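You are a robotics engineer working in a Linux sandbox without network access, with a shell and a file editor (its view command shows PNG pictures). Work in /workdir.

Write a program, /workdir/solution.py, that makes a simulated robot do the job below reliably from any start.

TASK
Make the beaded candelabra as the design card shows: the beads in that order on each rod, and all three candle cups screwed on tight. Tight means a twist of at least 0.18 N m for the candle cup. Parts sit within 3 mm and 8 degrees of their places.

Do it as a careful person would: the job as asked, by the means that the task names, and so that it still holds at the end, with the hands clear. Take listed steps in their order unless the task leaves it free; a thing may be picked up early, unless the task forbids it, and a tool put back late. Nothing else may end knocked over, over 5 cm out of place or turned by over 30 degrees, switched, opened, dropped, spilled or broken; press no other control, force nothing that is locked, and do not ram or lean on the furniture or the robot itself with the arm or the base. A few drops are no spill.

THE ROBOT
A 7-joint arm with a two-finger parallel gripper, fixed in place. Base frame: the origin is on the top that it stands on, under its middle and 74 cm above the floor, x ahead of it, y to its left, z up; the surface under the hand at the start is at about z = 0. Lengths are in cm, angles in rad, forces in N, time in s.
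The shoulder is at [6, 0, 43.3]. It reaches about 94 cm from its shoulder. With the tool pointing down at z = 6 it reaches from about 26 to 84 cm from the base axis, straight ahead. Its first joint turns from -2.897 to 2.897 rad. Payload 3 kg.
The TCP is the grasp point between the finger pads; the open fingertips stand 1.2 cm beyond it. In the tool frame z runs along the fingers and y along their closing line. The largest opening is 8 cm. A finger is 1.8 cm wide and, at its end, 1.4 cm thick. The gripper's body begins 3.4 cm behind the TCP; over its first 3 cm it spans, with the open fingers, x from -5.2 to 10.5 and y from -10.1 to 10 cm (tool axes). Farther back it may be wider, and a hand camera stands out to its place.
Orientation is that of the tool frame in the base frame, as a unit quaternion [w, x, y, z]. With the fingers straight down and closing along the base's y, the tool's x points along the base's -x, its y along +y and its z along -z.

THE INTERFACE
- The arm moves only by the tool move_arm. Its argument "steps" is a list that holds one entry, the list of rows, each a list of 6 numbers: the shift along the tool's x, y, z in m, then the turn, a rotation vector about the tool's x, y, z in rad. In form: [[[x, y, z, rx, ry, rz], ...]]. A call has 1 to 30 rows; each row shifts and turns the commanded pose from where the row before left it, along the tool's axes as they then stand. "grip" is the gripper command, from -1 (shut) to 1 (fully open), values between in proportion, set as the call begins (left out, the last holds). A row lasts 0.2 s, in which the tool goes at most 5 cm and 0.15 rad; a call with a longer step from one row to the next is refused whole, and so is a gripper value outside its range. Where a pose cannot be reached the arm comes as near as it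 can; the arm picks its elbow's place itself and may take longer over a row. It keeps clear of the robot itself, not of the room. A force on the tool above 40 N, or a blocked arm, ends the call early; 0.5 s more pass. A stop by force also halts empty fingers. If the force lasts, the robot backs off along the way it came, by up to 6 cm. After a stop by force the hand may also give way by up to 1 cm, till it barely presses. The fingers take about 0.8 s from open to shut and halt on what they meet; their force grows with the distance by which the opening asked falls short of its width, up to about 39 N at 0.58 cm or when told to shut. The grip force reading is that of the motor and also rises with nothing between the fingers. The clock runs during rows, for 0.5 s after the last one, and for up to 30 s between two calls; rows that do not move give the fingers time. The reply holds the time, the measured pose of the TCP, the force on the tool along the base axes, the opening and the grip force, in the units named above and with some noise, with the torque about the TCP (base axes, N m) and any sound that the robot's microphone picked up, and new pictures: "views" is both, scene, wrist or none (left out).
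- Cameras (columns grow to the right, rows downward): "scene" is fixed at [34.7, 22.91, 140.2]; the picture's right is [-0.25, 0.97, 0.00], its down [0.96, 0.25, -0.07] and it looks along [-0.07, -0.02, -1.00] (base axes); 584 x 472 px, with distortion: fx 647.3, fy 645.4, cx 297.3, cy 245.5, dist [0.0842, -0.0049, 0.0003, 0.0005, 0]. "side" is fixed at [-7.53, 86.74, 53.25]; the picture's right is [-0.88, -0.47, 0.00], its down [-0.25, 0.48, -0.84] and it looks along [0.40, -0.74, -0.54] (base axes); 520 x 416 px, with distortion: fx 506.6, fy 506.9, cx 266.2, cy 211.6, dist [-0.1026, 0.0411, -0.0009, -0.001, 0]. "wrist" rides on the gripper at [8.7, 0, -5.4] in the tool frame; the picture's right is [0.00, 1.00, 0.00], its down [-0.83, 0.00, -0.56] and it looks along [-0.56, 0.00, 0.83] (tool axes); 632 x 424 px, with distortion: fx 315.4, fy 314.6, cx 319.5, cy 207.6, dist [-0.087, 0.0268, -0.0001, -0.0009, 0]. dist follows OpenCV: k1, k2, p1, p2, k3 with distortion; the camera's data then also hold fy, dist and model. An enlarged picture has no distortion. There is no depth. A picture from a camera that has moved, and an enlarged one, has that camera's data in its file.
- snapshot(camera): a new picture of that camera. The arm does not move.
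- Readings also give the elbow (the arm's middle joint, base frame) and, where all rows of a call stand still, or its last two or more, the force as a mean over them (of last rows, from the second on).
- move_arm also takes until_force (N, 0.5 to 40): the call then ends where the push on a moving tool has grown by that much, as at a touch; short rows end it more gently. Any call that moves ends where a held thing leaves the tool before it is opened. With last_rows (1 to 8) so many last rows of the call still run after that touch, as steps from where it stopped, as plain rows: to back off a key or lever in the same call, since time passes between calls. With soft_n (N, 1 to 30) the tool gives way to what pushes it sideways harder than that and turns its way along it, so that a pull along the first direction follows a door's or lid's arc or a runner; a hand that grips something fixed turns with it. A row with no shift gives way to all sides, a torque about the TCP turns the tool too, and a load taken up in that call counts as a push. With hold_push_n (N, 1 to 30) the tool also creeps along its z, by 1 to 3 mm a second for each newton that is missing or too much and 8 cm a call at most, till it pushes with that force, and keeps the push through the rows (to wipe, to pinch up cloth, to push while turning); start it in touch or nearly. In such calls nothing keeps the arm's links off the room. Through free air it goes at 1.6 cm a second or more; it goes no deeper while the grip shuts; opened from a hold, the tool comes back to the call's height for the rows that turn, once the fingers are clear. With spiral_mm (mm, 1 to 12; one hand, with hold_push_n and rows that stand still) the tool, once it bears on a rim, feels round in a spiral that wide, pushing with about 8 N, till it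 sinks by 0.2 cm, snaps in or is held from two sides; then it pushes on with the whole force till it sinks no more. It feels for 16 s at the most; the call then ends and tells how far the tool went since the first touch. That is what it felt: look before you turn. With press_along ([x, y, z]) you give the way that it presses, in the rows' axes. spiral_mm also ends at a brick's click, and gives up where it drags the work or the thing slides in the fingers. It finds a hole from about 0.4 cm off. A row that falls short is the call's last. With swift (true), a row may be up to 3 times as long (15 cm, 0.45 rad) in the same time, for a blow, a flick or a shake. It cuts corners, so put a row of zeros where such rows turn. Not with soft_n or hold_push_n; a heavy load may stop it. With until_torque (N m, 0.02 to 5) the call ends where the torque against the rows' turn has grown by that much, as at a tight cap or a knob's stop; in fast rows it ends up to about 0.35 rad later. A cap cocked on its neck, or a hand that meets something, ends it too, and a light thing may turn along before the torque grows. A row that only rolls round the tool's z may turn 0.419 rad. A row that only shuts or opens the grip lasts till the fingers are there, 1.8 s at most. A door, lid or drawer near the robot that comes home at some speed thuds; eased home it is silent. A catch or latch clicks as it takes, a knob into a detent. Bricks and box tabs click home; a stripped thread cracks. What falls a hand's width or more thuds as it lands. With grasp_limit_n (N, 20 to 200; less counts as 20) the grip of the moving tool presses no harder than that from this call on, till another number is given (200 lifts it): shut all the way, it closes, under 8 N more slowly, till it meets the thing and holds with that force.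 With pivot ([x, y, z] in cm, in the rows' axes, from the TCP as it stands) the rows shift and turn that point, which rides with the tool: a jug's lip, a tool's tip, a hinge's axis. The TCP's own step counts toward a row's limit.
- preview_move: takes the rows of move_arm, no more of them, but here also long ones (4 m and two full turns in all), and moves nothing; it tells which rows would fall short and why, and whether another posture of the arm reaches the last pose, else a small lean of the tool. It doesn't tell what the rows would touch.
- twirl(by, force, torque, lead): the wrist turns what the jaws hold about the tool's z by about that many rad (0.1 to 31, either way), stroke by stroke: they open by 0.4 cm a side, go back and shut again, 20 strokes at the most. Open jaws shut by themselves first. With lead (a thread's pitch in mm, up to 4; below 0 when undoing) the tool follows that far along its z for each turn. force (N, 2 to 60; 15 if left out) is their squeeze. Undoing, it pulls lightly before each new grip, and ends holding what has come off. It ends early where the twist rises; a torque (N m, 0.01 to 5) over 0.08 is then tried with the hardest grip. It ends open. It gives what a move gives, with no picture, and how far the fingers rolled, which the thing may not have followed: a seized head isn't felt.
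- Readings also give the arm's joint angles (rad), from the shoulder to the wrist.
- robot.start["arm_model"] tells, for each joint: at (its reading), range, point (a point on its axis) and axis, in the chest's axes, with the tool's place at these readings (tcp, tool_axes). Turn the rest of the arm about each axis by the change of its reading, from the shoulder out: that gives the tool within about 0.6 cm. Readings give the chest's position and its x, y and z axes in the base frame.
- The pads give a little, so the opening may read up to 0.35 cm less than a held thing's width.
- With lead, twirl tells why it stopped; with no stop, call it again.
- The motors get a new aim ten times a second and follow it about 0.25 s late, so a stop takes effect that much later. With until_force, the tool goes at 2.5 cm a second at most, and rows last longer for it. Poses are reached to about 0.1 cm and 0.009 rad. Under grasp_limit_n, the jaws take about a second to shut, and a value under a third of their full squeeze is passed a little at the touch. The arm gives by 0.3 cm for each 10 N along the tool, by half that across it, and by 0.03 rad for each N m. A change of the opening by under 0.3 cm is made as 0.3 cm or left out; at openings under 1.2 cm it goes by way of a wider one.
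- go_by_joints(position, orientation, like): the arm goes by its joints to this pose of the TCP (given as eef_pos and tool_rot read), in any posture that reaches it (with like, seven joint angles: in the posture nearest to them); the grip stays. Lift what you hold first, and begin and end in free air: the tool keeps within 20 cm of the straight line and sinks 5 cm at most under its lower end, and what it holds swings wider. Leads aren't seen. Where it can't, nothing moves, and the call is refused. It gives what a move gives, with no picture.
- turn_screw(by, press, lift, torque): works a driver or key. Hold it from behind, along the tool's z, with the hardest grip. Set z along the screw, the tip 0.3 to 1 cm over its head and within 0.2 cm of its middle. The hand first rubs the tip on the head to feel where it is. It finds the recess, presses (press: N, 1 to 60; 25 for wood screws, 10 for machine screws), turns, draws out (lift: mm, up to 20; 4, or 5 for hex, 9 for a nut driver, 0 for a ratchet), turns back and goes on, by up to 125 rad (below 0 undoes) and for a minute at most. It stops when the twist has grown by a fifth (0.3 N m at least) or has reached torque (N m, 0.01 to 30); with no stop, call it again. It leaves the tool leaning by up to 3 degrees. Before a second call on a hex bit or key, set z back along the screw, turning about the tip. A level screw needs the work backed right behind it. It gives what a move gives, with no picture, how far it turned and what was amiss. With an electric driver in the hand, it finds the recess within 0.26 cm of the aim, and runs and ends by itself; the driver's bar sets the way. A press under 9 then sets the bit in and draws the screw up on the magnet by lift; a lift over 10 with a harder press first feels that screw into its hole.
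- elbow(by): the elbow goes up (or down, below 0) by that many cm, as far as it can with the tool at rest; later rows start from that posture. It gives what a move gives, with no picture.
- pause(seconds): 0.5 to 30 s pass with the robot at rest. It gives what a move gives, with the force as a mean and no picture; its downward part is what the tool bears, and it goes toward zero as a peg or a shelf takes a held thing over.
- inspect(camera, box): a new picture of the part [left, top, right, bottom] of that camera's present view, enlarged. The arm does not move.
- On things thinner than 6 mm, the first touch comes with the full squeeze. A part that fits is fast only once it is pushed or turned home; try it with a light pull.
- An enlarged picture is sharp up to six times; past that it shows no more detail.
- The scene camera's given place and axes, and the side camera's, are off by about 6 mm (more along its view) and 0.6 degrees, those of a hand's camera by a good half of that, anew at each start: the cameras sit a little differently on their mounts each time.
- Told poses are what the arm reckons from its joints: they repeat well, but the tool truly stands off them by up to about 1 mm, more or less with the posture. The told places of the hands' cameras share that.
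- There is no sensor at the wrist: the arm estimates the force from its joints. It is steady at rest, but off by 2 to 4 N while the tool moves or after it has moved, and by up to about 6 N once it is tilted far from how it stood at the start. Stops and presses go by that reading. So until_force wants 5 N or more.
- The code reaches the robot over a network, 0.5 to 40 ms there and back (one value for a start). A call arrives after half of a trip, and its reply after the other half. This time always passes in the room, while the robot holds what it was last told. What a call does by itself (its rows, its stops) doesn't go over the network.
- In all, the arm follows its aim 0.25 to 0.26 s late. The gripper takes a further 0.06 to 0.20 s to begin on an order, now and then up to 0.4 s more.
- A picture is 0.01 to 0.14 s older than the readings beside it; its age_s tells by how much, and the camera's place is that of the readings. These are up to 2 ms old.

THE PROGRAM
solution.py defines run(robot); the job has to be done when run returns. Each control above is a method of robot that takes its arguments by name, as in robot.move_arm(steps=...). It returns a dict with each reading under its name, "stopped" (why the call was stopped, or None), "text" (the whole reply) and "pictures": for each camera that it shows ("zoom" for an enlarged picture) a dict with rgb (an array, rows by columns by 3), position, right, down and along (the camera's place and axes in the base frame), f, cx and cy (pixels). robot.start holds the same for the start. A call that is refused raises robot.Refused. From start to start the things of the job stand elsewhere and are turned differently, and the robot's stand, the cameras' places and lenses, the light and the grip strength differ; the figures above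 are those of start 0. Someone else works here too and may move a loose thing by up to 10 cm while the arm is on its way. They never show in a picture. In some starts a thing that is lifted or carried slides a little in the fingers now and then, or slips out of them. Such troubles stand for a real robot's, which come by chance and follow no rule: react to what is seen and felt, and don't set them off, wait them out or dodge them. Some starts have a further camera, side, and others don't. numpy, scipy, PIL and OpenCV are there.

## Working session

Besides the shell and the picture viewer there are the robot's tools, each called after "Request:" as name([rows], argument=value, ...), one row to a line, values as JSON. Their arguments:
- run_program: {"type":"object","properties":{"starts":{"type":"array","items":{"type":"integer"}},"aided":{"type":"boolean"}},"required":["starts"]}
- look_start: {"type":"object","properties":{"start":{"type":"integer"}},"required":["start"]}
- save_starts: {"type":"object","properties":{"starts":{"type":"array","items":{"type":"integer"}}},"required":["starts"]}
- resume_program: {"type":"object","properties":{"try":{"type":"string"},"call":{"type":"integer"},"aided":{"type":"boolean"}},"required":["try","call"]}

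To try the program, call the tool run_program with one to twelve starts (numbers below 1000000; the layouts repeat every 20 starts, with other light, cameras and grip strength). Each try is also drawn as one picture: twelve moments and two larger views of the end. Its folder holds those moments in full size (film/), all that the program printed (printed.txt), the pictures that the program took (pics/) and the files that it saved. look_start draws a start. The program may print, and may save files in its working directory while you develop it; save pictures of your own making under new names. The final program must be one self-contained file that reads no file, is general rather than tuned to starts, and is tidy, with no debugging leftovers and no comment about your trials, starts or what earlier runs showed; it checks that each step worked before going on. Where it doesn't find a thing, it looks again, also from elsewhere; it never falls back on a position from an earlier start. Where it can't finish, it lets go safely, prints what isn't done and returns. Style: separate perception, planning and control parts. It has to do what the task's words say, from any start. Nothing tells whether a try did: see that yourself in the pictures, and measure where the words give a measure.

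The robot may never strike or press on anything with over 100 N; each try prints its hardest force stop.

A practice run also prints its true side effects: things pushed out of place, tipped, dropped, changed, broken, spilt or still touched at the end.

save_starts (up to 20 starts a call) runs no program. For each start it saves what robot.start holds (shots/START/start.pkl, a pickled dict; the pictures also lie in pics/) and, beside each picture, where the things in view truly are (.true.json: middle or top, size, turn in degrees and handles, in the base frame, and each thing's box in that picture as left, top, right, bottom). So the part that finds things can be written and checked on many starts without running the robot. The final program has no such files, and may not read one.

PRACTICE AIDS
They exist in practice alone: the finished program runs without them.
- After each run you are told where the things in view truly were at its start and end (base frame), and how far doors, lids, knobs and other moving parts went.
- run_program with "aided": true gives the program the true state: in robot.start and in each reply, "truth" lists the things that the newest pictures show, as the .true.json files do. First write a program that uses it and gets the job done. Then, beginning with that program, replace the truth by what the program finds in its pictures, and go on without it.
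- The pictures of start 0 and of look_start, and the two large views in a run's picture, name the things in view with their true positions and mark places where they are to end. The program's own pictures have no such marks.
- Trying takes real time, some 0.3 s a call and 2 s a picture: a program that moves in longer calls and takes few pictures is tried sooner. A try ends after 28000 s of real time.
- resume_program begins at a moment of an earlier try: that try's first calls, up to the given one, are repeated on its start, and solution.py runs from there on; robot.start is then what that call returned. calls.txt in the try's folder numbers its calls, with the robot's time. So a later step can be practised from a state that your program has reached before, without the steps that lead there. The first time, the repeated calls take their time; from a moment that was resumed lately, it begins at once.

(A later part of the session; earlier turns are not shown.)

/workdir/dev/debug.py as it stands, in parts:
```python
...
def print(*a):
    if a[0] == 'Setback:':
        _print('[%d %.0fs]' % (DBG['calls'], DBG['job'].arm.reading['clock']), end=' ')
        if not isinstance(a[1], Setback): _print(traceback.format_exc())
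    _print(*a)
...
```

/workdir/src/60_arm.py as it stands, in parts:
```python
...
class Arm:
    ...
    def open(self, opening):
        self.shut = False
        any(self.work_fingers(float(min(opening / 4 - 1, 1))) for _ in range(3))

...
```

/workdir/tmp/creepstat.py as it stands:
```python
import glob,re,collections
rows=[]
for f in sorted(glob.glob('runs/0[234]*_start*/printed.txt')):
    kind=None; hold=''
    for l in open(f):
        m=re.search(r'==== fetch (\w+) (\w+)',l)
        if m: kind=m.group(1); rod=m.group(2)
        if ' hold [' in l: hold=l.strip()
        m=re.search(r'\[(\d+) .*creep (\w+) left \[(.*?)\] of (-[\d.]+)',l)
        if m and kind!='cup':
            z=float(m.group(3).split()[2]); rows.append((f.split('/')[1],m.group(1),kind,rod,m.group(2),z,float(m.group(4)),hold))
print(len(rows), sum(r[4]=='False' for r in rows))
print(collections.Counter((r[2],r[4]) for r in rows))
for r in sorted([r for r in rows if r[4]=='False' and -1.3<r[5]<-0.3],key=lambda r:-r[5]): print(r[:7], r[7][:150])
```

```bash
cd /workdir; sed -i "s/kind=None; hold=''/kind=rod=None; hold=''/" tmp/creepstat.py; python3 tmp/creepstat.py
```

```text
782 193
Counter({('gold', 'True'): 195, ('blue', 'True'): 111, (None, 'True'): 88, ('teal', 'True'): 73, ('gold', 'False'): 68, ('green', 'True'): 65, ('purple', 'True'): 57, (None, 'False'): 55, ('purple', 'False'): 27, ('green', 'False'): 16, ('blue', 'False'): 14, ('teal', 'False'): 13})
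('027_start37', '959', 'purple', 'middle', 'False', -0.4, -2.6) [955 1149s] hold [-0.03  0.1   0.88] [ 0.13 -0.02 -0.99] was [0.   0.03 0.89] [ 0.15 -0.   -0.99] gap 3.0
('023_start21', '369', None, None, 'False', -0.43, -1.65) [365 419s] hold [ 0.02 -0.03  0.8 ] [-0.12  0.   -0.99] was [0.   0.07 0.79] [-0.06 -0.01 -1.  ] gap 2.19
('023_start21', '1815', None, None, 'False', -0.45, -0.9) [1811 1983s] hold [-0.02  0.01  0.55] [ 0.1 -0.  -1. ] was [0.   0.08 0.56] [ 0.1  0.  -1. ] gap 2.46
('032_start53', '468', 'gold', 'middle', 'False', -0.46, -2.6) [464 525s] hold [-0.24 -0.03  1.1 ] [ 0.12  0.09 -0.99] was [-0.25  0.03  1.1 ] [ 0.12  0.1  -0.99] gap 2.2
('023_start21', '1046', None, None, 'False', -0.48, -1.65) [1042 1181s] hold [ 0.06 -0.    0.75] [-0.16  0.   -0.99] was [0.04 0.   0.74] [-0.08  0.   -1.  ] gap 2.19
('023_start29', '988', None, None, 'False', -0.53, -0.9) [984 1171s] hold [-0.03  0.01  0.53] [ 0.01  0.   -1.  ] was [ 0.01 -0.02  0.56] [ 0.01  0.01 -1.  ] gap 2.44
('032_start53', '472', 'gold', 'middle', 'False', -0.55, -2.6) [464 525s] hold [-0.24 -0.03  1.1 ] [ 0.12  0.09 -0.99] was [-0.25  0.03  1.1 ] [ 0.12  0.1  -0.99] gap 2.2
('023_start21', '1598', None, None, 'False', -0.56, -0.9) [1594 1744s] hold [-0.03  0.09  0.53] [ 0.01 -0.   -1.  ] was [0.   0.02 0.55] [ 0.01  0.01 -1.  ] gap 2.46
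('023_start28', '1162', None, None, 'False', -0.57, -0.9) [1158 1323s] hold [-0.04  0.01  0.58] [ 0.01 -0.   -1.  ] was [0.   0.09 0.62] [ 0. -0. -1.] gap 2.44
('023_start21', '1298', None, None, 'False', -0.58, -0.9) [1294 1431s] hold [-0.    0.07  0.63] [ 0.01  0.   -1.  ] was [-0.02  0.08  0.62] [ 0.01 -0.   -1.  ] gap 2.46
('023_start28', '3035', None, None, 'False', -0.58, -0.9) [3031 2941s] hold [-0.09  0.02  0.49] [ 0.01 -0.   -1.  ] was [-0.08  0.07  0.46] [ 0.01 -0.   -1.  ] gap 2.53
('023_start29', '1187', None, None, 'False', -0.58, -0.9) [1183 1412s] hold [-0.04  0.02  0.65] [-0.   -0.01 -1.  ] was [-0.05 -0.04  0.65] [ 0. -0. -1.] gap 2.51
('023_start35', '1788', None, None, 'False', -0.58, -0.9) [1784 1984s] hold [ 0.03 -0.05  0.61] [ 0. -0. -1.] was [ 0.03 -0.04  0.63] [ 0. -0. -1.] gap 2.52
('040_start41', '480', 'gold', 'second', 'False', -0.58, -2.6) [472 540s] hold [-0.21  0.04  1.31] [-0.35  0.02 -0.94] was [-0.17  0.01  1.4 ] [-0.4   0.12 -0.91] gap 2.15
('023_start35', '1237', None, None, 'False', -0.59, -0.9) [1233 1467s] hold [ 0.01 -0.05  0.55] [ 0.01 -0.   -1.  ] was [-0.03 -0.04  0.55] [ 0.01 -0.   -1.  ] gap 2.52
('021_start5', '556', None, None, 'False', -0.6, -0.9) [552 1609s] hold [-0.07  0.02  0.6 ] [ 0.01 -0.01 -1.  ] was [0.01 0.03 0.63] [ 0.  0. -1.] gap 2.48
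('023_start29', '805', None, None, 'False', -0.6, -0.9) [801 930s] hold [-0.05 -0.01  0.58] [ 0.01  0.   -1.  ] was [-0.05  0.01  0.59] [ 0.01  0.01 -1.  ] gap 2.44
('027_start23', '1191', 'gold', 'middle', 'False', -0.6, -1.65) [1183 1354s] hold [ 0.11 -0.03  0.81] [ 0.02  0.   -1.  ] was [0.08 0.02 0.79] [ 0.02  0.   -1.  ] gap 2.15
('040_start47', '116', 'gold', 'first', 'False', -0.6, -2.6) [112 111s] hold [-0.    0.06  0.73] [ 0.02 -0.01 -1.  ] was [0.04 0.01 0.8 ] [ 0.02 -0.   -1.  ] gap 2.2
('023_start28', '2829', None, None, 'False', -0.61, -0.9) [2825 2694s] hold [-0.03  0.03  0.67] [ 0.  0. -1.] was [-0.01 -0.01  0.67] [ 0.  0. -1.] gap 2.5
('023_start35', '2117', None, None, 'False', -0.61, -0.9) [2113 2312s] hold [ 0.03 -0.04  0.61] [ 0.01  0.   -1.  ] was [-0.01  0.07  0.59] [ 0.01  0.01 -1.  ] gap 2.48
('021_start5', '116', None, None, 'False', -0.62, -0.9) [112 1103s] hold [-0.05  0.07  0.8 ] [ 0.01 -0.   -1.  ] was [-0.01  0.03  0.8 ] [ 0.01 -0.   -1.  ] gap 2.48
('023_start26', '2562', None, None, 'False', -0.64, -0.9) [2558 2653s] hold [-0.05  0.03  0.66] [-0. -0. -1.] was [ 0.01 -0.01  0.66] [-0.01 -0.   -1.  ] gap 2.51
('034_start43', '116', 'gold', 'middle', 'False', -0.64, -2.6) [112 103s] hold [ 0.06 -0.04  0.74] [ 0.02 -0.   -1.  ] was [0.09 0.06 0.77] [ 0.02  0.01 -1.  ] gap 2.16
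('040_start58', '817', 'gold', 'middle', 'False', -0.64, -1.65) [813 890s] hold [-0.05  0.1   0.78] [ 0.02 -0.   -1.  ] was [-0.01  0.05  0.84] [ 0.02  0.   -1.  ] gap 2.18
('020_start5', '124', None, None, 'False', -0.65, -0.9) [120 1114s] hold [-0.05 -0.02  0.68] [ 0.01 -0.   -1.  ] was [-0.01  0.02  0.67] [ 0.01 -0.   -1.  ] gap 2.48
('023_start26', '2829', None, None, 'False', -0.65, -0.9) [2825 2948s] hold [-0.09 -0.01  0.72] [-0.  0. -1.] was [-0.03 -0.04  0.69] [-0. -0. -1.] gap 2.44
('023_start20', '1729', None, None, 'False', -0.66, -0.9) [1725 2000s] hold [-0.01 -0.06  0.64] [ 0.02  0.   -1.  ] was [ 0.05 -0.04  0.68] [ 0.01 -0.   -1.  ] gap 2.52
('034_start57', '637', 'gold', 'first', 'False', -0.66, -1.65) [633 718s] hold [ 0.02 -0.02  0.86] [ 0.02  0.01 -1.  ] was [ 0.03 -0.    0.88] [ 0.02  0.01 -1.  ] gap 2.15
('040_start60', '272', 'gold', 'first', 'False', -0.67, -1.65) [268 303s] hold [ 0.07 -0.04  0.91] [-0.07  0.   -1.  ] was [0.04 0.05 0.9 ] [-0.07 -0.   -1.  ] gap 2.17
('023_start20', '1312', None, None, 'False', -0.68, -0.9) [1308 1569s] hold [ 0.04 -0.03  0.67] [ 0. -0. -1.] was [0.03 0.09 0.62] [ 0.01 -0.   -1.  ] gap 2.48
('023_start20', '1925', None, None, 'False', -0.69, -0.9) [1921 2228s] hold [ 0.11 -0.05  0.65] [ 0.01 -0.   -1.  ] was [ 0.04 -0.06  0.58] [ 0.01  0.   -1.  ] gap 2.48
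('032_start48', '616', 'gold', 'middle', 'False', -0.7, -2.6) [612 698s] hold [ 0.08 -0.02  0.78] [ 0.02  0.   -1.  ] was [ 0.08 -0.03  0.8 ] [ 0.03 -0.   -1.  ] gap 2.17
('032_start51', '661', 'purple', 'middle', 'False', -0.7, -2.6) [645 696s] hold [-0.    0.09  0.95] [-0.41  0.01 -0.91] was [0.07 0.11 0.94] [-0.41 -0.02 -0.91] gap 2.99
('034_start55', '390', 'gold', 'middle', 'False', -0.7, -1.65) [386 418s] hold [0.04 0.07 0.83] [-0.07  0.01 -1.  ] was [ 0.04 -0.01  0.87] [-0.06  0.01 -1.  ] gap 2.18
('021_start5', '335', None, None, 'False', -0.71, -0.9) [331 1356s] hold [-0.01  0.08  0.67] [ 0.01  0.   -1.  ] was [-0.02 -0.03  0.61] [ 0. -0. -1.] gap 2.52
('032_start46', '833', 'gold', 'middle', 'False', -0.71, -2.6) [829 923s] hold [-0.17 -0.03  0.93] [-0.29  0.   -0.96] was [-0.09 -0.03  0.99] [-0.29  0.   -0.96] gap 2.16
('040_start45', '477', 'gold', 'middle', 'False', -0.73, -2.6) [473 530s] hold [-0.07  0.01  0.84] [ 0.02  0.   -1.  ] was [-0.01  0.06  0.9 ] [ 0.02  0.01 -1.  ] gap 2.18
('023_start26', '2241', None, None, 'False', -0.74, -2.6) [2237 2304s] hold [-0.02  0.01  0.86] [ 0.01  0.   -1.  ] was [0.05 0.01 0.88] [ 0.02  0.   -1.  ] gap 2.18
('023_start26', '3038', None, None, 'False', -0.75, -0.9) [3034 3188s] hold [ 0.01 -0.05  0.7 ] [-0.  0. -1.] was [-0.    0.02  0.64] [ 0.01  0.   -1.  ] gap 2.48
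('027_start34', '780', 'gold', 'middle', 'False', -0.75, -1.65) [776 908s] hold [0.34 0.09 0.88] [-0.07 -0.01 -1.  ] was [ 0.36 -0.01  0.89] [-0.07 -0.   -1.  ] gap 2.13
('040_start63', '116', 'gold', 'first', 'False', -0.75, -2.6) [112 108s] hold [-0.01 -0.03  0.73] [ 0.02 -0.   -1.  ] was [0.02 0.06 0.76] [ 0.02  0.   -1.  ] gap 2.18
('039_start53', '247', 'gold', 'first', 'False', -0.76, -1.65) [243 267s] hold [0.03 0.06 0.89] [ 0.02  0.02 -1.  ] was [ 0.01 -0.04  0.89] [ 0.02  0.01 -1.  ] gap 2.17
('027_start23', '582', 'gold', 'middle', 'False', -0.77, -2.6) [578 656s] hold [0.1  0.01 0.74] [ 0.02 -0.   -1.  ] was [0.08 0.06 0.75] [ 0.02  0.   -1.  ] gap 2.15
('032_start59', '881', 'gold', 'middle', 'False', -0.77, -1.65) [877 1021s] hold [-0.33  0.02  0.79] [ 0.1   0.01 -0.99] was [-0.33  0.1   0.8 ] [ 0.11  0.   -0.99] gap 2.18
('032_start59', '768', 'purple', 'middle', 'False', -0.86, -2.6) [764 909s] hold [0.03 0.04 0.88] [ 0.41  0.02 -0.91] was [0.01 0.04 0.87] [ 0.41  0.01 -0.91] gap 3.07
('027_start32', '671', 'purple', 'middle', 'False', -0.89, -2.6) [667 758s] hold [0.06 0.06 0.79] [-0.07 -0.03 -1.  ] was [0.03 0.06 0.81] [-0.06  0.02 -1.  ] gap 3.01
('027_start38', '494', 'gold', 'middle', 'False', -0.9, -2.6) [490 546s] hold [0.02 0.02 0.87] [ 0.02 -0.01 -1.  ] was [ 0.01 -0.    0.85] [ 0.01  0.   -1.  ] gap 2.15
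('040_start58', '730', 'purple', 'middle', 'False', -0.92, -2.6) [726 790s] hold [0.06 0.02 0.83] [ 0.1  -0.03 -0.99] was [0.07 0.04 0.83] [ 0.14  0.   -0.99] gap 2.99
('027_start30', '705', 'green', 'middle', 'False', -0.97, -2.6) [701 814s] hold [0.02 0.08 0.41] [ 0. -0. -1.] was [ 0.07 -0.01  0.42] [ 0.   -0.01 -1.  ] gap 2.88
('032_start48', '300', 'gold', 'second', 'False', -0.99, -2.6) [296 331s] hold [0.03 0.09 0.79] [ 0.03  0.   -1.  ] was [ 0.06 -0.01  0.84] [ 0.02 -0.01 -1.  ] gap 2.14
('023_start35', '548', None, None, 'False', -1.0, -2.6) [544 599s] hold [ 0.04 -0.02  0.84] [ 0.02 -0.01 -1.  ] was [0.1  0.03 0.87] [ 0.03  0.01 -1.  ] gap 2.14
('040_start58', '644', 'purple', 'middle', 'False', -1.04, -2.6) [640 693s] hold [0.08 0.02 0.8 ] [ 0.11 -0.   -0.99] was [0.04 0.   0.82] [ 0.14  0.   -0.99] gap 3.08
('023_start29', '643', None, None, 'False', -1.05, -2.6) [639 713s] hold [0.16 0.05 0.75] [ 0.19 -0.01 -0.98] was [0.12 0.02 0.74] [ 0.19  0.01 -0.98] gap 3.07
('032_start44', '1009', 'purple', 'middle', 'False', -1.05, -2.6) [1005 1123s] hold [0.09 0.   0.84] [ 0.1  -0.04 -0.99] was [0.06 0.07 0.84] [ 0.12 -0.01 -0.99] gap 3.02
('040_start47', '647', 'purple', 'middle', 'False', -1.07, -2.6) [643 752s] hold [0.1  0.02 0.79] [ 0.13 -0.   -0.99] was [0.08 0.08 0.75] [ 0.14  0.01 -0.99] gap 3.05
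('032_start62', '997', 'green', 'middle', 'False', -1.08, -2.6) [993 1193s] hold [ 0.12 -0.    0.7 ] [ 0.33  0.02 -0.94] was [0.02 0.03 0.61] [ 0.34 -0.02 -0.94] gap 2.85
('032_start43', '289', 'gold', 'second', 'False', -1.09, -2.6) [285 303s] hold [0.01 0.   0.82] [ 0.02 -0.01 -1.  ] was [ 0.02 -0.01  0.85] [ 0.03  0.   -1.  ] gap 2.14
('027_start42', '1228', 'purple', 'middle', 'False', -1.1, -2.6) [1224 1501s] hold [0.05 0.11 0.76] [-0.07 -0.03 -1.  ] was [0.06 0.01 0.82] [-0.09  0.05 -0.99] gap 3.03
('027_start37', '1054', 'gold', 'middle', 'False', -1.11, -1.65) [1050 1268s] hold [0.04 0.08 0.81] [ 0.02  0.   -1.  ] was [0.04 0.01 0.84] [ 0.02 -0.   -1.  ] gap 2.17
('023_start35', '872', None, None, 'False', -1.14, -2.6) [868 998s] hold [ 0.05 -0.03  0.88] [ 0.11 -0.01 -0.99] was [ 0.09 -0.01  0.96] [ 0.12 -0.02 -0.99] gap 3.06
('035_start55', '119', 'gold', 'first', 'False', -1.16, -2.6) [115 110s] hold [0.09 0.03 0.83] [ 0.01  0.   -1.  ] was [0.03 0.1  0.8 ] [ 0.02 -0.   -1.  ] gap 2.18
('040_start54', '673', 'gold', 'middle', 'False', -1.16, -2.6) [669 793s] hold [0.12 0.05 0.93] [-0.07  0.   -1.  ] was [ 0.04 -0.    0.84] [-0.07 -0.   -1.  ] gap 2.14
('023_start35', '409', None, None, 'False', -1.17, -1.65) [405 454s] hold [ 0.07 -0.03  0.78] [-0.08  0.02 -1.  ] was [0.11 0.08 0.81] [ 0.02  0.   -1.  ] gap 2.14
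('027_start31', '590', 'purple', 'middle', 'False', -1.19, -2.6) [582 667s] hold [-0.04  0.05  0.91] [-0.44 -0.02 -0.9 ] was [0.05 0.   0.97] [-0.46  0.01 -0.89] gap 2.99
('040_start73', '592', 'purple', 'middle', 'False', -1.23, -2.6) [588 727s] hold [0.01 0.12 0.74] [ 0.21 -0.01 -0.98] was [0.04 0.07 0.78] [ 0.21  0.01 -0.98] gap 3.01
('040_start63', '335', 'gold', 'first', 'False', -1.24, -1.65) [331 341s] hold [0.06 0.06 0.89] [ 0.02 -0.   -1.  ] was [0.03 0.02 0.86] [ 0.02  0.01 -1.  ] gap 2.17
('039_start35', '299', 'teal', 'first', 'False', -1.26, -2.6) [295 314s] hold [-0.04 -0.01  0.23] [-0.  0. -1.] was [-0.02  0.08  0.26] [-0. -0. -1.] gap 2.86
```

```bash
cd /workdir; grep -c "not to be seen on" runs/0[234]*_start*/printed.txt | grep -v ":0"; echo; cat runs/0[34]*_start*/printed.txt | grep -o "Setback: .*" | sed 's/gold\|purple\|teal\|green\|blue/X/; s/first outer\|second outer\|middle/R/; s/row [0-9]*/row N/' | cut -c1-130 | sort | uniq -c | sort -rn
```

```text
runs/027_start31/printed.txt:1
runs/035_start43/printed.txt:2
runs/040_start41/printed.txt:1
runs/043_start1205/printed.txt:3

     27 Setback: the fingers do not get hold of the X part
     23 Setback: the X part is not where it was
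     15 Setback: the X part has left the fingers
      8 Setback: the X part cannot be lined up with the R rod
      8 Setback: no X part is to be seen
      4 Setback: the hand was stopped on its way: stopped in row N: the held thing left the tool; the commanded pose is now the measured o
      4 Setback: the X part has turned in the fingers
      4 Setback: the X bead is not to be seen on the R rod
      3 Setback: the hand was stopped on its way: stopped in row N: the arm was blocked (arm near the robot's body); the commanded pose is
      3 Setback: the R cup does not get tight
      2 Setback: the cup part has left the fingers
      2 Setback: the arm was stopped on its way: the held thing left the tool; the commanded pose is now the measured one
      1 Setback: there is no room to turn the R cup
      1 Setback: the hand was stopped on its way: stopped in row N: the force on the tool changed by as much as was asked; the commanded p
      1 Setback: the cup part is not where it was
      1 Setback: the cup is not to be seen on the R rod
      1 Setback: the R cup is not between the fingers
```

```bash
cd /workdir; grep -n "near the robot" runs/040_start*/printed.txt runs/039_start*/printed.txt | cut -c1-260; cat src/40_arm_model.py
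```

```text
runs/040_start45/printed.txt:650:[1234 1300s] !! move_arm [31.24, 6.26, 16.45] [0.6, -1.1, 0.7] 5.59 ["stopped in row 1: the arm was blocked (arm near the robot's body); the commanded pose is now the measured one"]
runs/040_start60/printed.txt:363:[1007 1215s] !! move_arm [26.2, 5.07, 12.97] [0.2, -3.1, 1.3] 2.42 ["stopped in row 7: the arm was blocked (arm near the robot's body); the commanded pose is now the measured one"]
runs/040_start60/printed.txt:365:[1012 1220s] !! move_arm [26.27, 4.99, 12.98] [-0.5, -1.4, 4.8] 2.48 ["stopped in row 7: the arm was blocked (arm near the robot's body); the commanded pose is now the measured one"]
# ======================================================================================
# Planning
# ======================================================================================

SHOULDER = np.array([6.0, 0.0, 43.3])
UPPER_ARM, FOREARM, ELBOW_OFFSET, WRIST_OFFSET, HAND_LENGTH = 31.6, 38.4, 8.25, 8.8, 20.7
JOINT_LOW = np.array([-2.862, -1.728, -2.862, 0.105, -2.862, -0.576, -3.648])
JOINT_HIGH = np.array([2.862, 1.728, 2.862, 3.037, 2.862, 3.124, 2.077])
COLUMN_RADIUS, LINK_RADIUS = 8.5, 6.5
DOWN = np.diag([-1.0, 1.0, -1.0])
TOOL_X, TOOL_Y, TOOL_Z = np.eye(3)
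FINGER_REACH = 1.15
CAMERA_PLACE = np.array([8.7, 0.0, -5.4])


Links = namedtuple("Links", "positions axes elbows wrists wrist_axes")


def forward_kinematics(joints):
    """For rows of joint angles: the tool's positions and axes, the elbows, and the wrists with their axes."""
    steps = [turn(np.outer(joints[:, i], TOOL_Y if i % 2 else TOOL_Z)) for i in range(7)]
    upper = steps[0] @ steps[1] @ steps[2]
    elbows = SHOULDER + upper @ [ELBOW_OFFSET, 0, UPPER_ARM]
    fore = upper @ steps[3]
    wrists = elbows + fore @ [-ELBOW_OFFSET, 0, FOREARM]
    hand = fore @ steps[4] @ steps[5]
    return Links(wrists + hand @ [-WRIST_OFFSET, 0, HAND_LENGTH], hand @ steps[6], elbows, wrists, hand[..., 1])


def shoulder_room(joints):
    """For rows of joint angles: how far the wrist and the last link stay outside the zone round the shoulder."""
    links, axis = forward_kinematics(joints), turn(np.outer(joints[:, 0], UP)) @ TOOL_Y
    points = np.array([links.wrists + side * links.wrist_axes for side in (-5, 5)]
                      + [links.positions - back * links.axes[..., 2] for back in (12, 17, 22, 27)]) - SHOULDER
    distances = np.linalg.norm(points - np.clip(np.sum(points * axis, -1, keepdims=True), -6, 6) * axis, axis=-1)
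    return np.minimum(distances[:2].min(0) - 15.0, distances[2:].min(0) - 13.5)


def inverse_kinematics(pose, count=120):
    """Rows of joint angles that reach a pose, for evenly spread angles of the last joint."""
    q7 = np.linspace(JOINT_LOW[6], JOINT_HIGH[6], count)
    x6, z6 = np.outer(np.cos(q7), pose.axes[:, 0]) - np.outer(np.sin(q7), pose.axes[:, 1]), pose.axes[:, 2]
    y6 = np.cross(z6, x6)
    wrist = pose.position - HAND_LENGTH * z6 + WRIST_OFFSET * x6 - SHOULDER
    upper, fore = np.hypot(UPPER_ARM, ELBOW_OFFSET), np.hypot(FOREARM, ELBOW_OFFSET)
    rows = []
    with np.errstate(invalid="ignore", divide="ignore"):
        q4 = (np.arccos((np.sum(wrist ** 2, 1) - upper ** 2 - fore ** 2) / (2 * upper * fore))
              + np.arctan2(ELBOW_OFFSET, UPPER_ARM) + np.arctan2(ELBOW_OFFSET, FOREARM))
        wrist_x = ELBOW_OFFSET * (np.cos(q4) - 1) - UPPER_ARM * np.sin(q4)
        wrist_z = ELBOW_OFFSET * np.sin(q4) + UPPER_ARM * np.cos(q4) + FOREARM
        a, b = wrist @ z6, -np.sum(wrist * x6, 1)
        for branch in (1, -1):
            q6 = (np.arctan2(b, a) + branch * np.arccos(wrist_z / np.hypot(a, b)) + 1.8) % (2 * np.pi) - 1.8
            z5 = np.outer(np.cos(q6), z6) - np.sin(q6)[:, None] * x6
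            x5, x4 = np.cross(y6, z5), (wrist - wrist_z[:, None] * z5) / wrist_x[:, None]
            y4 = np.cross(z5, x4)
            q5 = np.arctan2(np.sum(x5 * y4, 1), np.sum(x5 * x4, 1))
            z3 = np.cos(q4)[:, None] * z5 - np.sin(q4)[:, None] * x4
            for lean in (1, -1):
                q1 = np.arctan2(lean * z3[:, 1], lean * z3[:, 0])
                y2 = np.column_stack([-np.sin(q1), np.cos(q1), 0 * q1])
                q3 = np.arctan2(-np.sum(y4 * np.cross(y2, z3), 1), np.sum(y4 * y2, 1))
                rows.append(np.column_stack([q1, lean * np.arccos(z3[:, 2]), q3, q4, q5, q6, q7]))
        rows = np.concatenate(rows)
        return rows[np.all((rows > JOINT_LOW) & (rows < JOINT_HIGH), 1)]


def box_points(low, high, step):
    """Points on the faces of a box in the tool frame, but for the face toward the wrist."""
    ranges = [np.linspace(a, b, int(np.ceil((b - a) / s)) + 1) for a, b, s in zip(low, high, (step, step, 1.5 * step))]
    points = np.stack(np.meshgrid(*ranges), -1).reshape(-1, 3)
    return points[np.any(np.isclose(points, low)[:, :2], 1) | np.any(np.isclose(points, high), 1)]


def hand_body():
    """Points on the gripper's body, its camera and the last link, in the tool frame."""
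    boxes = (((-3.2, -10.2, -10.5), (3.2, 10.2, -3.4)), ((-5.2, -1.7, -9.5), (-3.2, 1.7, -4.2)),
             ((7.0, -1.7, -9.0), (11.6, 1.7, -4.4)), ((3.2, -1.0, -11.5), (8.5, 1.0, -5.5)),
             ((-4.0, 4.0, -16.0), (4.0, 8.8, -11.0)))
    link = [(4.7 * np.cos(a), 4.7 * np.sin(a), z) for a in np.arange(0, 6.2, 0.4) for z in np.arange(-25.5, -10, 3)]
    return np.concatenate([box_points(low, high, 1.61) for low, high in boxes] + [link])


@lru_cache(None)
def finger_points(opening):
    one = np.concatenate([box_points((-0.9, 0, -1.0), (0.9, 1.4, FINGER_REACH), 0.72),
                          box_points((-1.05, 0, -3.4), (1.05, 2.4, -1.4), 1.2)]) + TOOL_Y * opening / 2
    return np.concatenate([one, one * [1, -1, 1]])


BODY_POINTS = hand_body()
```

```bash
cd /workdir; cat > tmp/seq.py <<'E'
import sys
t0=0; out=[]; 
for l in open(sys.argv[1]+'/calls.txt'):
    p=l.split(); n=int(p[0]); t=float(p[1]); c=p[3]
    s={'move_arm':'','go_by_joints':'J','inspect':'|','snapshot':'S'}.get(c,c)
    if s=='|': out.append('<%d>'%n)
    elif s=='S': out.append('S')
    else: out.append('%s%.0f'%(s,10*(t-t0)))
    t0=t
import re
s=' '.join(out); s=re.sub(r'((J\d+ )+\d+ S ){5,}','[SURVEY] ',s); s=re.sub(r'( [78]){5,}',lambda m:' (%dx7)'%(len(m.group(0))//2),s)
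print(s)
E
python3 tmp/seq.py runs/043_start4011; grep -h "hardest\|stops so far" runs/*/printed.txt | head -3
```

```text
7 7 [SURVEY] 91 J21 J19 J21 preview_move0 7 7 <84> 12 preview_move0 55 7 <89> 16 15 17 11 11 15 15 7 <98> 17 J14 J13 preview_move0 J18 J14 J15 J14 J15 preview_move0 38 7 <111> 25 8 preview_move1 17 11 11 J16 J16 J16 J15 preview_move0 86 13 17 9 15 16 8 11 11 [SURVEY] J75 J17 preview_move0 7 7 <212> 16 9 J17 J19 J17 J17 preview_move0 9 7 <222> 12 preview_move0 56 7 <227> 16 15 17 11 11 15 16 7 <236> 11 J17 J16 J17 J16 J16 preview_move0 22 7 <246> 26 7 <249> 8 <251> 16 10 15 37 9 15 12 7 <260> 13 J18 J17 J18 preview_move0 8 7 <268> 11 preview_move0 58 7 <273> 16 15 17 11 11 15 15 7 <282> J19 J15 J16 J15 preview_move0 10 7 <290> 26 7 <293> 8 <295> 16 9 15 37 9 15 12 7 <304> 13 J17 J16 J17 J16 preview_move0 7 7 <313> 12 preview_move0 54 7 <318> 16 15 17 11 11 15 20 7 <327> 12 J19 J16 J22 J16 J14 preview_move0 22 7 <337> 25 7 <340> 8 <342> 16 9 15 37 9 15 14 7 <351> 12 J17 J17 J16 preview_move0 7 7 <359> 10 preview_move1 55 7 <364> 16 15 17 9 11 15 15 7 <373> J24 J20 preview_move0 10 7 <379> 25 7 <382> 8 <384> 17 9 15 29 9 15 15 7 <393> 15 J17 J16 J17 preview_move0 7 7 <401> 11 preview_move1 55 7 <406> 16 15 17 9 11 15 15 7 <415> 11 J16 J16 J16 J16 preview_move0 10 7 <424> 25 7 <427> 8 <429> 17 9 15 37 9 15 11 7 <438> 15 J15 J15 J15 J17 preview_move0 7 7 <447> 12 preview_move0 54 7 <452> 16 15 17 9 11 15 15 7 <461> J20 preview_move0 10 7 <466> 26 7 <469> 7 <471> 16 9 17 37 9 15 11 7 <480> 12 J15 J15 preview_move0 7 7 <487> 12 preview_move0 53 7 <492> 17 15 17 11 11 15 15 7 <501> J20 J14 preview_move0 10 7 <507> 25 8 <510> 7 <512> 16 9 17 37 9 16 10 8 <521> 11 J16 J16 J18 J16 preview_move0 7 8 <530> 11 preview_move0 56 7 <535> 16 15 17 11 11 15 15 7 <544>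 11 J17 J18 J16 J16 preview_move0 10 7 <553> 26 7 <556> 7 <558> 17 9 15 27 9 15 11 8 <567> 17 J17 preview_move0 7 7 <573> 12 preview_move0 55 7 <578> 16 15 18 9 11 15 15 7 <587> J18 J14 preview_move0 7 7 <593> 11 7 <596> 7 <598> 12 9 17 18 15 9 15 37 10 15 9 7 <611> 12 J20 preview_move0 7 8 <617> 11 preview_move0 54 7 <622> 16 16 17 11 11 15 15 7 <631> J18 J14 J16 preview_move0 7 7 <638> 11 7 <641> 8 <643> 13 9 15 37 11 15 9 8 <652> 11 J22 preview_move0 7 7 <658> 15 11 J16 J15 J16 J16 preview_move0 55 7 <668> 20 15 15 9 11 15 15 7 <677> J21 J17 preview_move0 7 7 <683> 13 7 <686> 7 <688> 13 9 15 14 15 9 15 39 11 15 9 8 <701> 13 J16 J15 J17 preview_move0 7 7 <709> 11 preview_move1 54 7 <714> 17 15 17 11 11 15 15 7 <723> J19 J15 J14 preview_move1 7 7 <730> 12 7 <733> 7 <735> 13 9 15 37 9 15 9 7 <744> 15 J14 J15 J15 preview_move0 7 8 <752> 11 preview_move0 55 7 <757> 16 15 17 11 11 15 16 7 <766> J20 J15 J16 preview_move0 8 7 <773> 12 7 <776> 7 <778> 12 9 17 37 9 15 9 7 <787> 13 J16 J17 preview_move0 7 7 <794> 11 preview_move1 54 7 <799> 16 15 17 9 11 15 16 7 <808> J20 preview_move0 7 7 <813> 12 7 <816> 8 <818> 12 10 15 37 9 15 9 7 <827> 13 J18 J20 preview_move0 7 7 <834> 12 preview_move0 56 7 <839> 16 16 17 9 11 15 15 7 <848> J20 J16 preview_move0 7 7 <854> 12 7 <857> 8 <859> 12 9 17 27 9 16 9 7 <868> 10 J15 J14 preview_move1 7 7 <875> 11 preview_move1 50 7 <880> 15 16 16 10 11 15 13 7 <889> J20 J16 J16 preview_move0 10 7 <896> 26 7 <899> 8 <901> 15 9 15 22 22 19 15 9 7 J15 preview_move0 12 7 <915> preview_move1 13 35 13 9 22 10 19 12 31 preview_move0 17 16 J20 J17 J15 J19 J16 preview_move0 12 7 <937> preview_move1 14 37 13 9 21 9 19 12 30 preview_move0 17 21 J19 J17 J17 J17 J16 preview_move0 12 7 <959> preview_move2 13 35 13 9 21 13 19 12 32 preview_move0 17 21 J18 J18 J16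 J17 J16 preview_move0 12 7 <981> preview_move2 13 37 13 9 21 13 19 12 16 J19 preview_move0 12 7 <996> preview_move2 13 37 13 11 21 11 19 12 30 preview_move0 17 21 J19 J17 J17 J17 J16 preview_move0 12 7 <1018> preview_move2 13 37 13 11 29 16 19 12 30 preview_move0 17 22 J18 J17 J17 J16 J17 preview_move0 12 7 <1040> preview_move1 14 35 13 9 21 13 19 12 16 J19 preview_move0 12 7 <1055> preview_move2 13 37 13 11 29 17 19 12 29 preview_move0 17 22 J19 J17 J17 J16 J17 preview_move0 13 7 <1077> preview_move2 13 37 13 11 21 13 20 12 30 preview_move0 17 25 J19 J17 J17 J17 J16 preview_move0 13 7 <1099> preview_move1 14 37 13 11 21 9 preview_move0 21 9 21 9 preview_move0 22 11 21 9 preview_move0 21 9 21 9 preview_move0 21 12 21 9 preview_move0 21 9 21 11 preview_move0 21 10 21 9 preview_move0 21 11 21 9 preview_move0 21 13 21 10 preview_move0 21 9 21 9 preview_move0 21 11 21 9 preview_move1 21 9 21 9 preview_move0 21 11 21 9 preview_move0 21 12 21 9 preview_move0 21 11 21 11 preview_move0 21 (5x7) 9 (13x7) 9 19 11 9 preview_move0 17 J17 J16 J17 J17 J16 preview_move0 19 7 <1212> preview_move2 13 35 13 (5x7) 19 7 7 7 7 9 9 (7x7) 9 (5x7) 15 11 12 preview_move1 17 J16 J17 J19 J16 preview_move0 7 7 <1254> 12 preview_move0 49 7 <1259> 15 16 17 9 11 15 13 7 <1268> J22 J18 preview_move0 10 7 <1274> 26 7 <1277> 8 <1279> 14 9 17 19 21 9 15 10 7 10 J17 J17 J17 J18 preview_move0 24 7 <1297> preview_move1 13 35 13 9 22 13 preview_move0 21 11 21 9 preview_move0 22 10 22 9 preview_move0 21 9 21 11 preview_move0 21 11 21 10 preview_move0 21 9 21 9 preview_move0 21 9 21 9 preview_move0 22 11 21 9 preview_move0 21 11 21 9 preview_move0 22 8 22 9 preview_move0 22 9 21 9 preview_move0 21 11 21 10 preview_move0 21 9 21 9 preview_move0 21 11 21 9 preview_move0 22 9 21 9 preview_move0 21 9 21 9 preview_move0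 21 14 21 9 preview_move0 21 11 21 9 preview_move0 21 11 22 9 preview_move0 21 11 21 9 preview_move0 21 11 21 9 preview_move0 22 9 21 9 preview_move0 21 11 21 11 preview_move0 22 11 21 9 preview_move0 21 (5x7) 11 (13x7) 10 19 9 8 J17 J18 J17 preview_move0 19 7 <1451> preview_move2 13 35 13 (5x7) 16 7 7 7 7 9 (5x7) 16 9 13 10 J17 J16 J18 J16 preview_move1 11 7 <1483> 12 preview_move0 49 7 <1488> 18 15 17 11 11 15 13 7 <1497> J19 J15 J16 preview_move0 7 7 <1504> 12 7 <1507> 8 <1509> 10 9 15 21 21 10 15 7 7 J17 J17 J17 J16 J17 preview_move0 7 7 <1527> preview_move2 13 35 13 11 21 13 preview_move0 22 9 21 15 preview_move0 21 9 21 14 preview_move0 21 9 21 17 preview_move0 22 9 21 13 preview_move0 21 11 21 14 preview_move0 21 11 21 9 preview_move0 21 11 21 9 preview_move1 21 9 21 13 preview_move0 21 11 21 9 preview_move0 22 11 21 9 preview_move0 21 9 21 11 preview_move0 21 11 22 9 preview_move0 21 13 21 9 preview_move0 21 11 29 17 preview_move0 21 11 21 9 preview_move0 21 11 21 9 preview_move0 21 10 21 9 preview_move0 21 11 21 9 preview_move0 21 11 21 10 preview_move0 21 9 22 9 preview_move0 21 11 21 10 preview_move0 21 9 21 9 preview_move0 21 11 22 9 preview_move0 22 (5x7) 9 (6x7) 9 (6x7) 9 (5x7) 19 9 J16 preview_move0 10 7 <1683> preview_move2 13 35 13 (5x7) 16 (13x7) 9 (5x7) 16 9 11
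## at [35.64, 28.94, 3.71] F [1.3, -0.1, 0.0] M [0.03, 0.26, 0.11] gap 4.65 0.0 stopped in row 1: the force on the tool passed its limit at 78 N (the readings are from after the stop); the commanded pose is now the measured one ['stops so far: 5, the hardest at 178 N', 'stopped in row 1: the force on the tool passed its limit at 78 N (the readings are from after the stop); the commanded pose is now the measured one']
## shut [35.67, 28.98, 3.85] F [1.5, 0.7, 0.2] M [-0.11, 0.23, 0.06] gap 0.0 0.1 None ['mean force: [1.06, 0.63, 0.57]', 'stops so far: 5, the hardest at 178 N']
## up [35.68, 29.29, 18.21] F [0.8, -0.2, -0.2] M [0.03, 0.22, 0.02] gap 0.0 0.0 None ['mean force: [0.78, -0.31, -0.06]', 'stops so far: 5, the hardest at 178 N']
```

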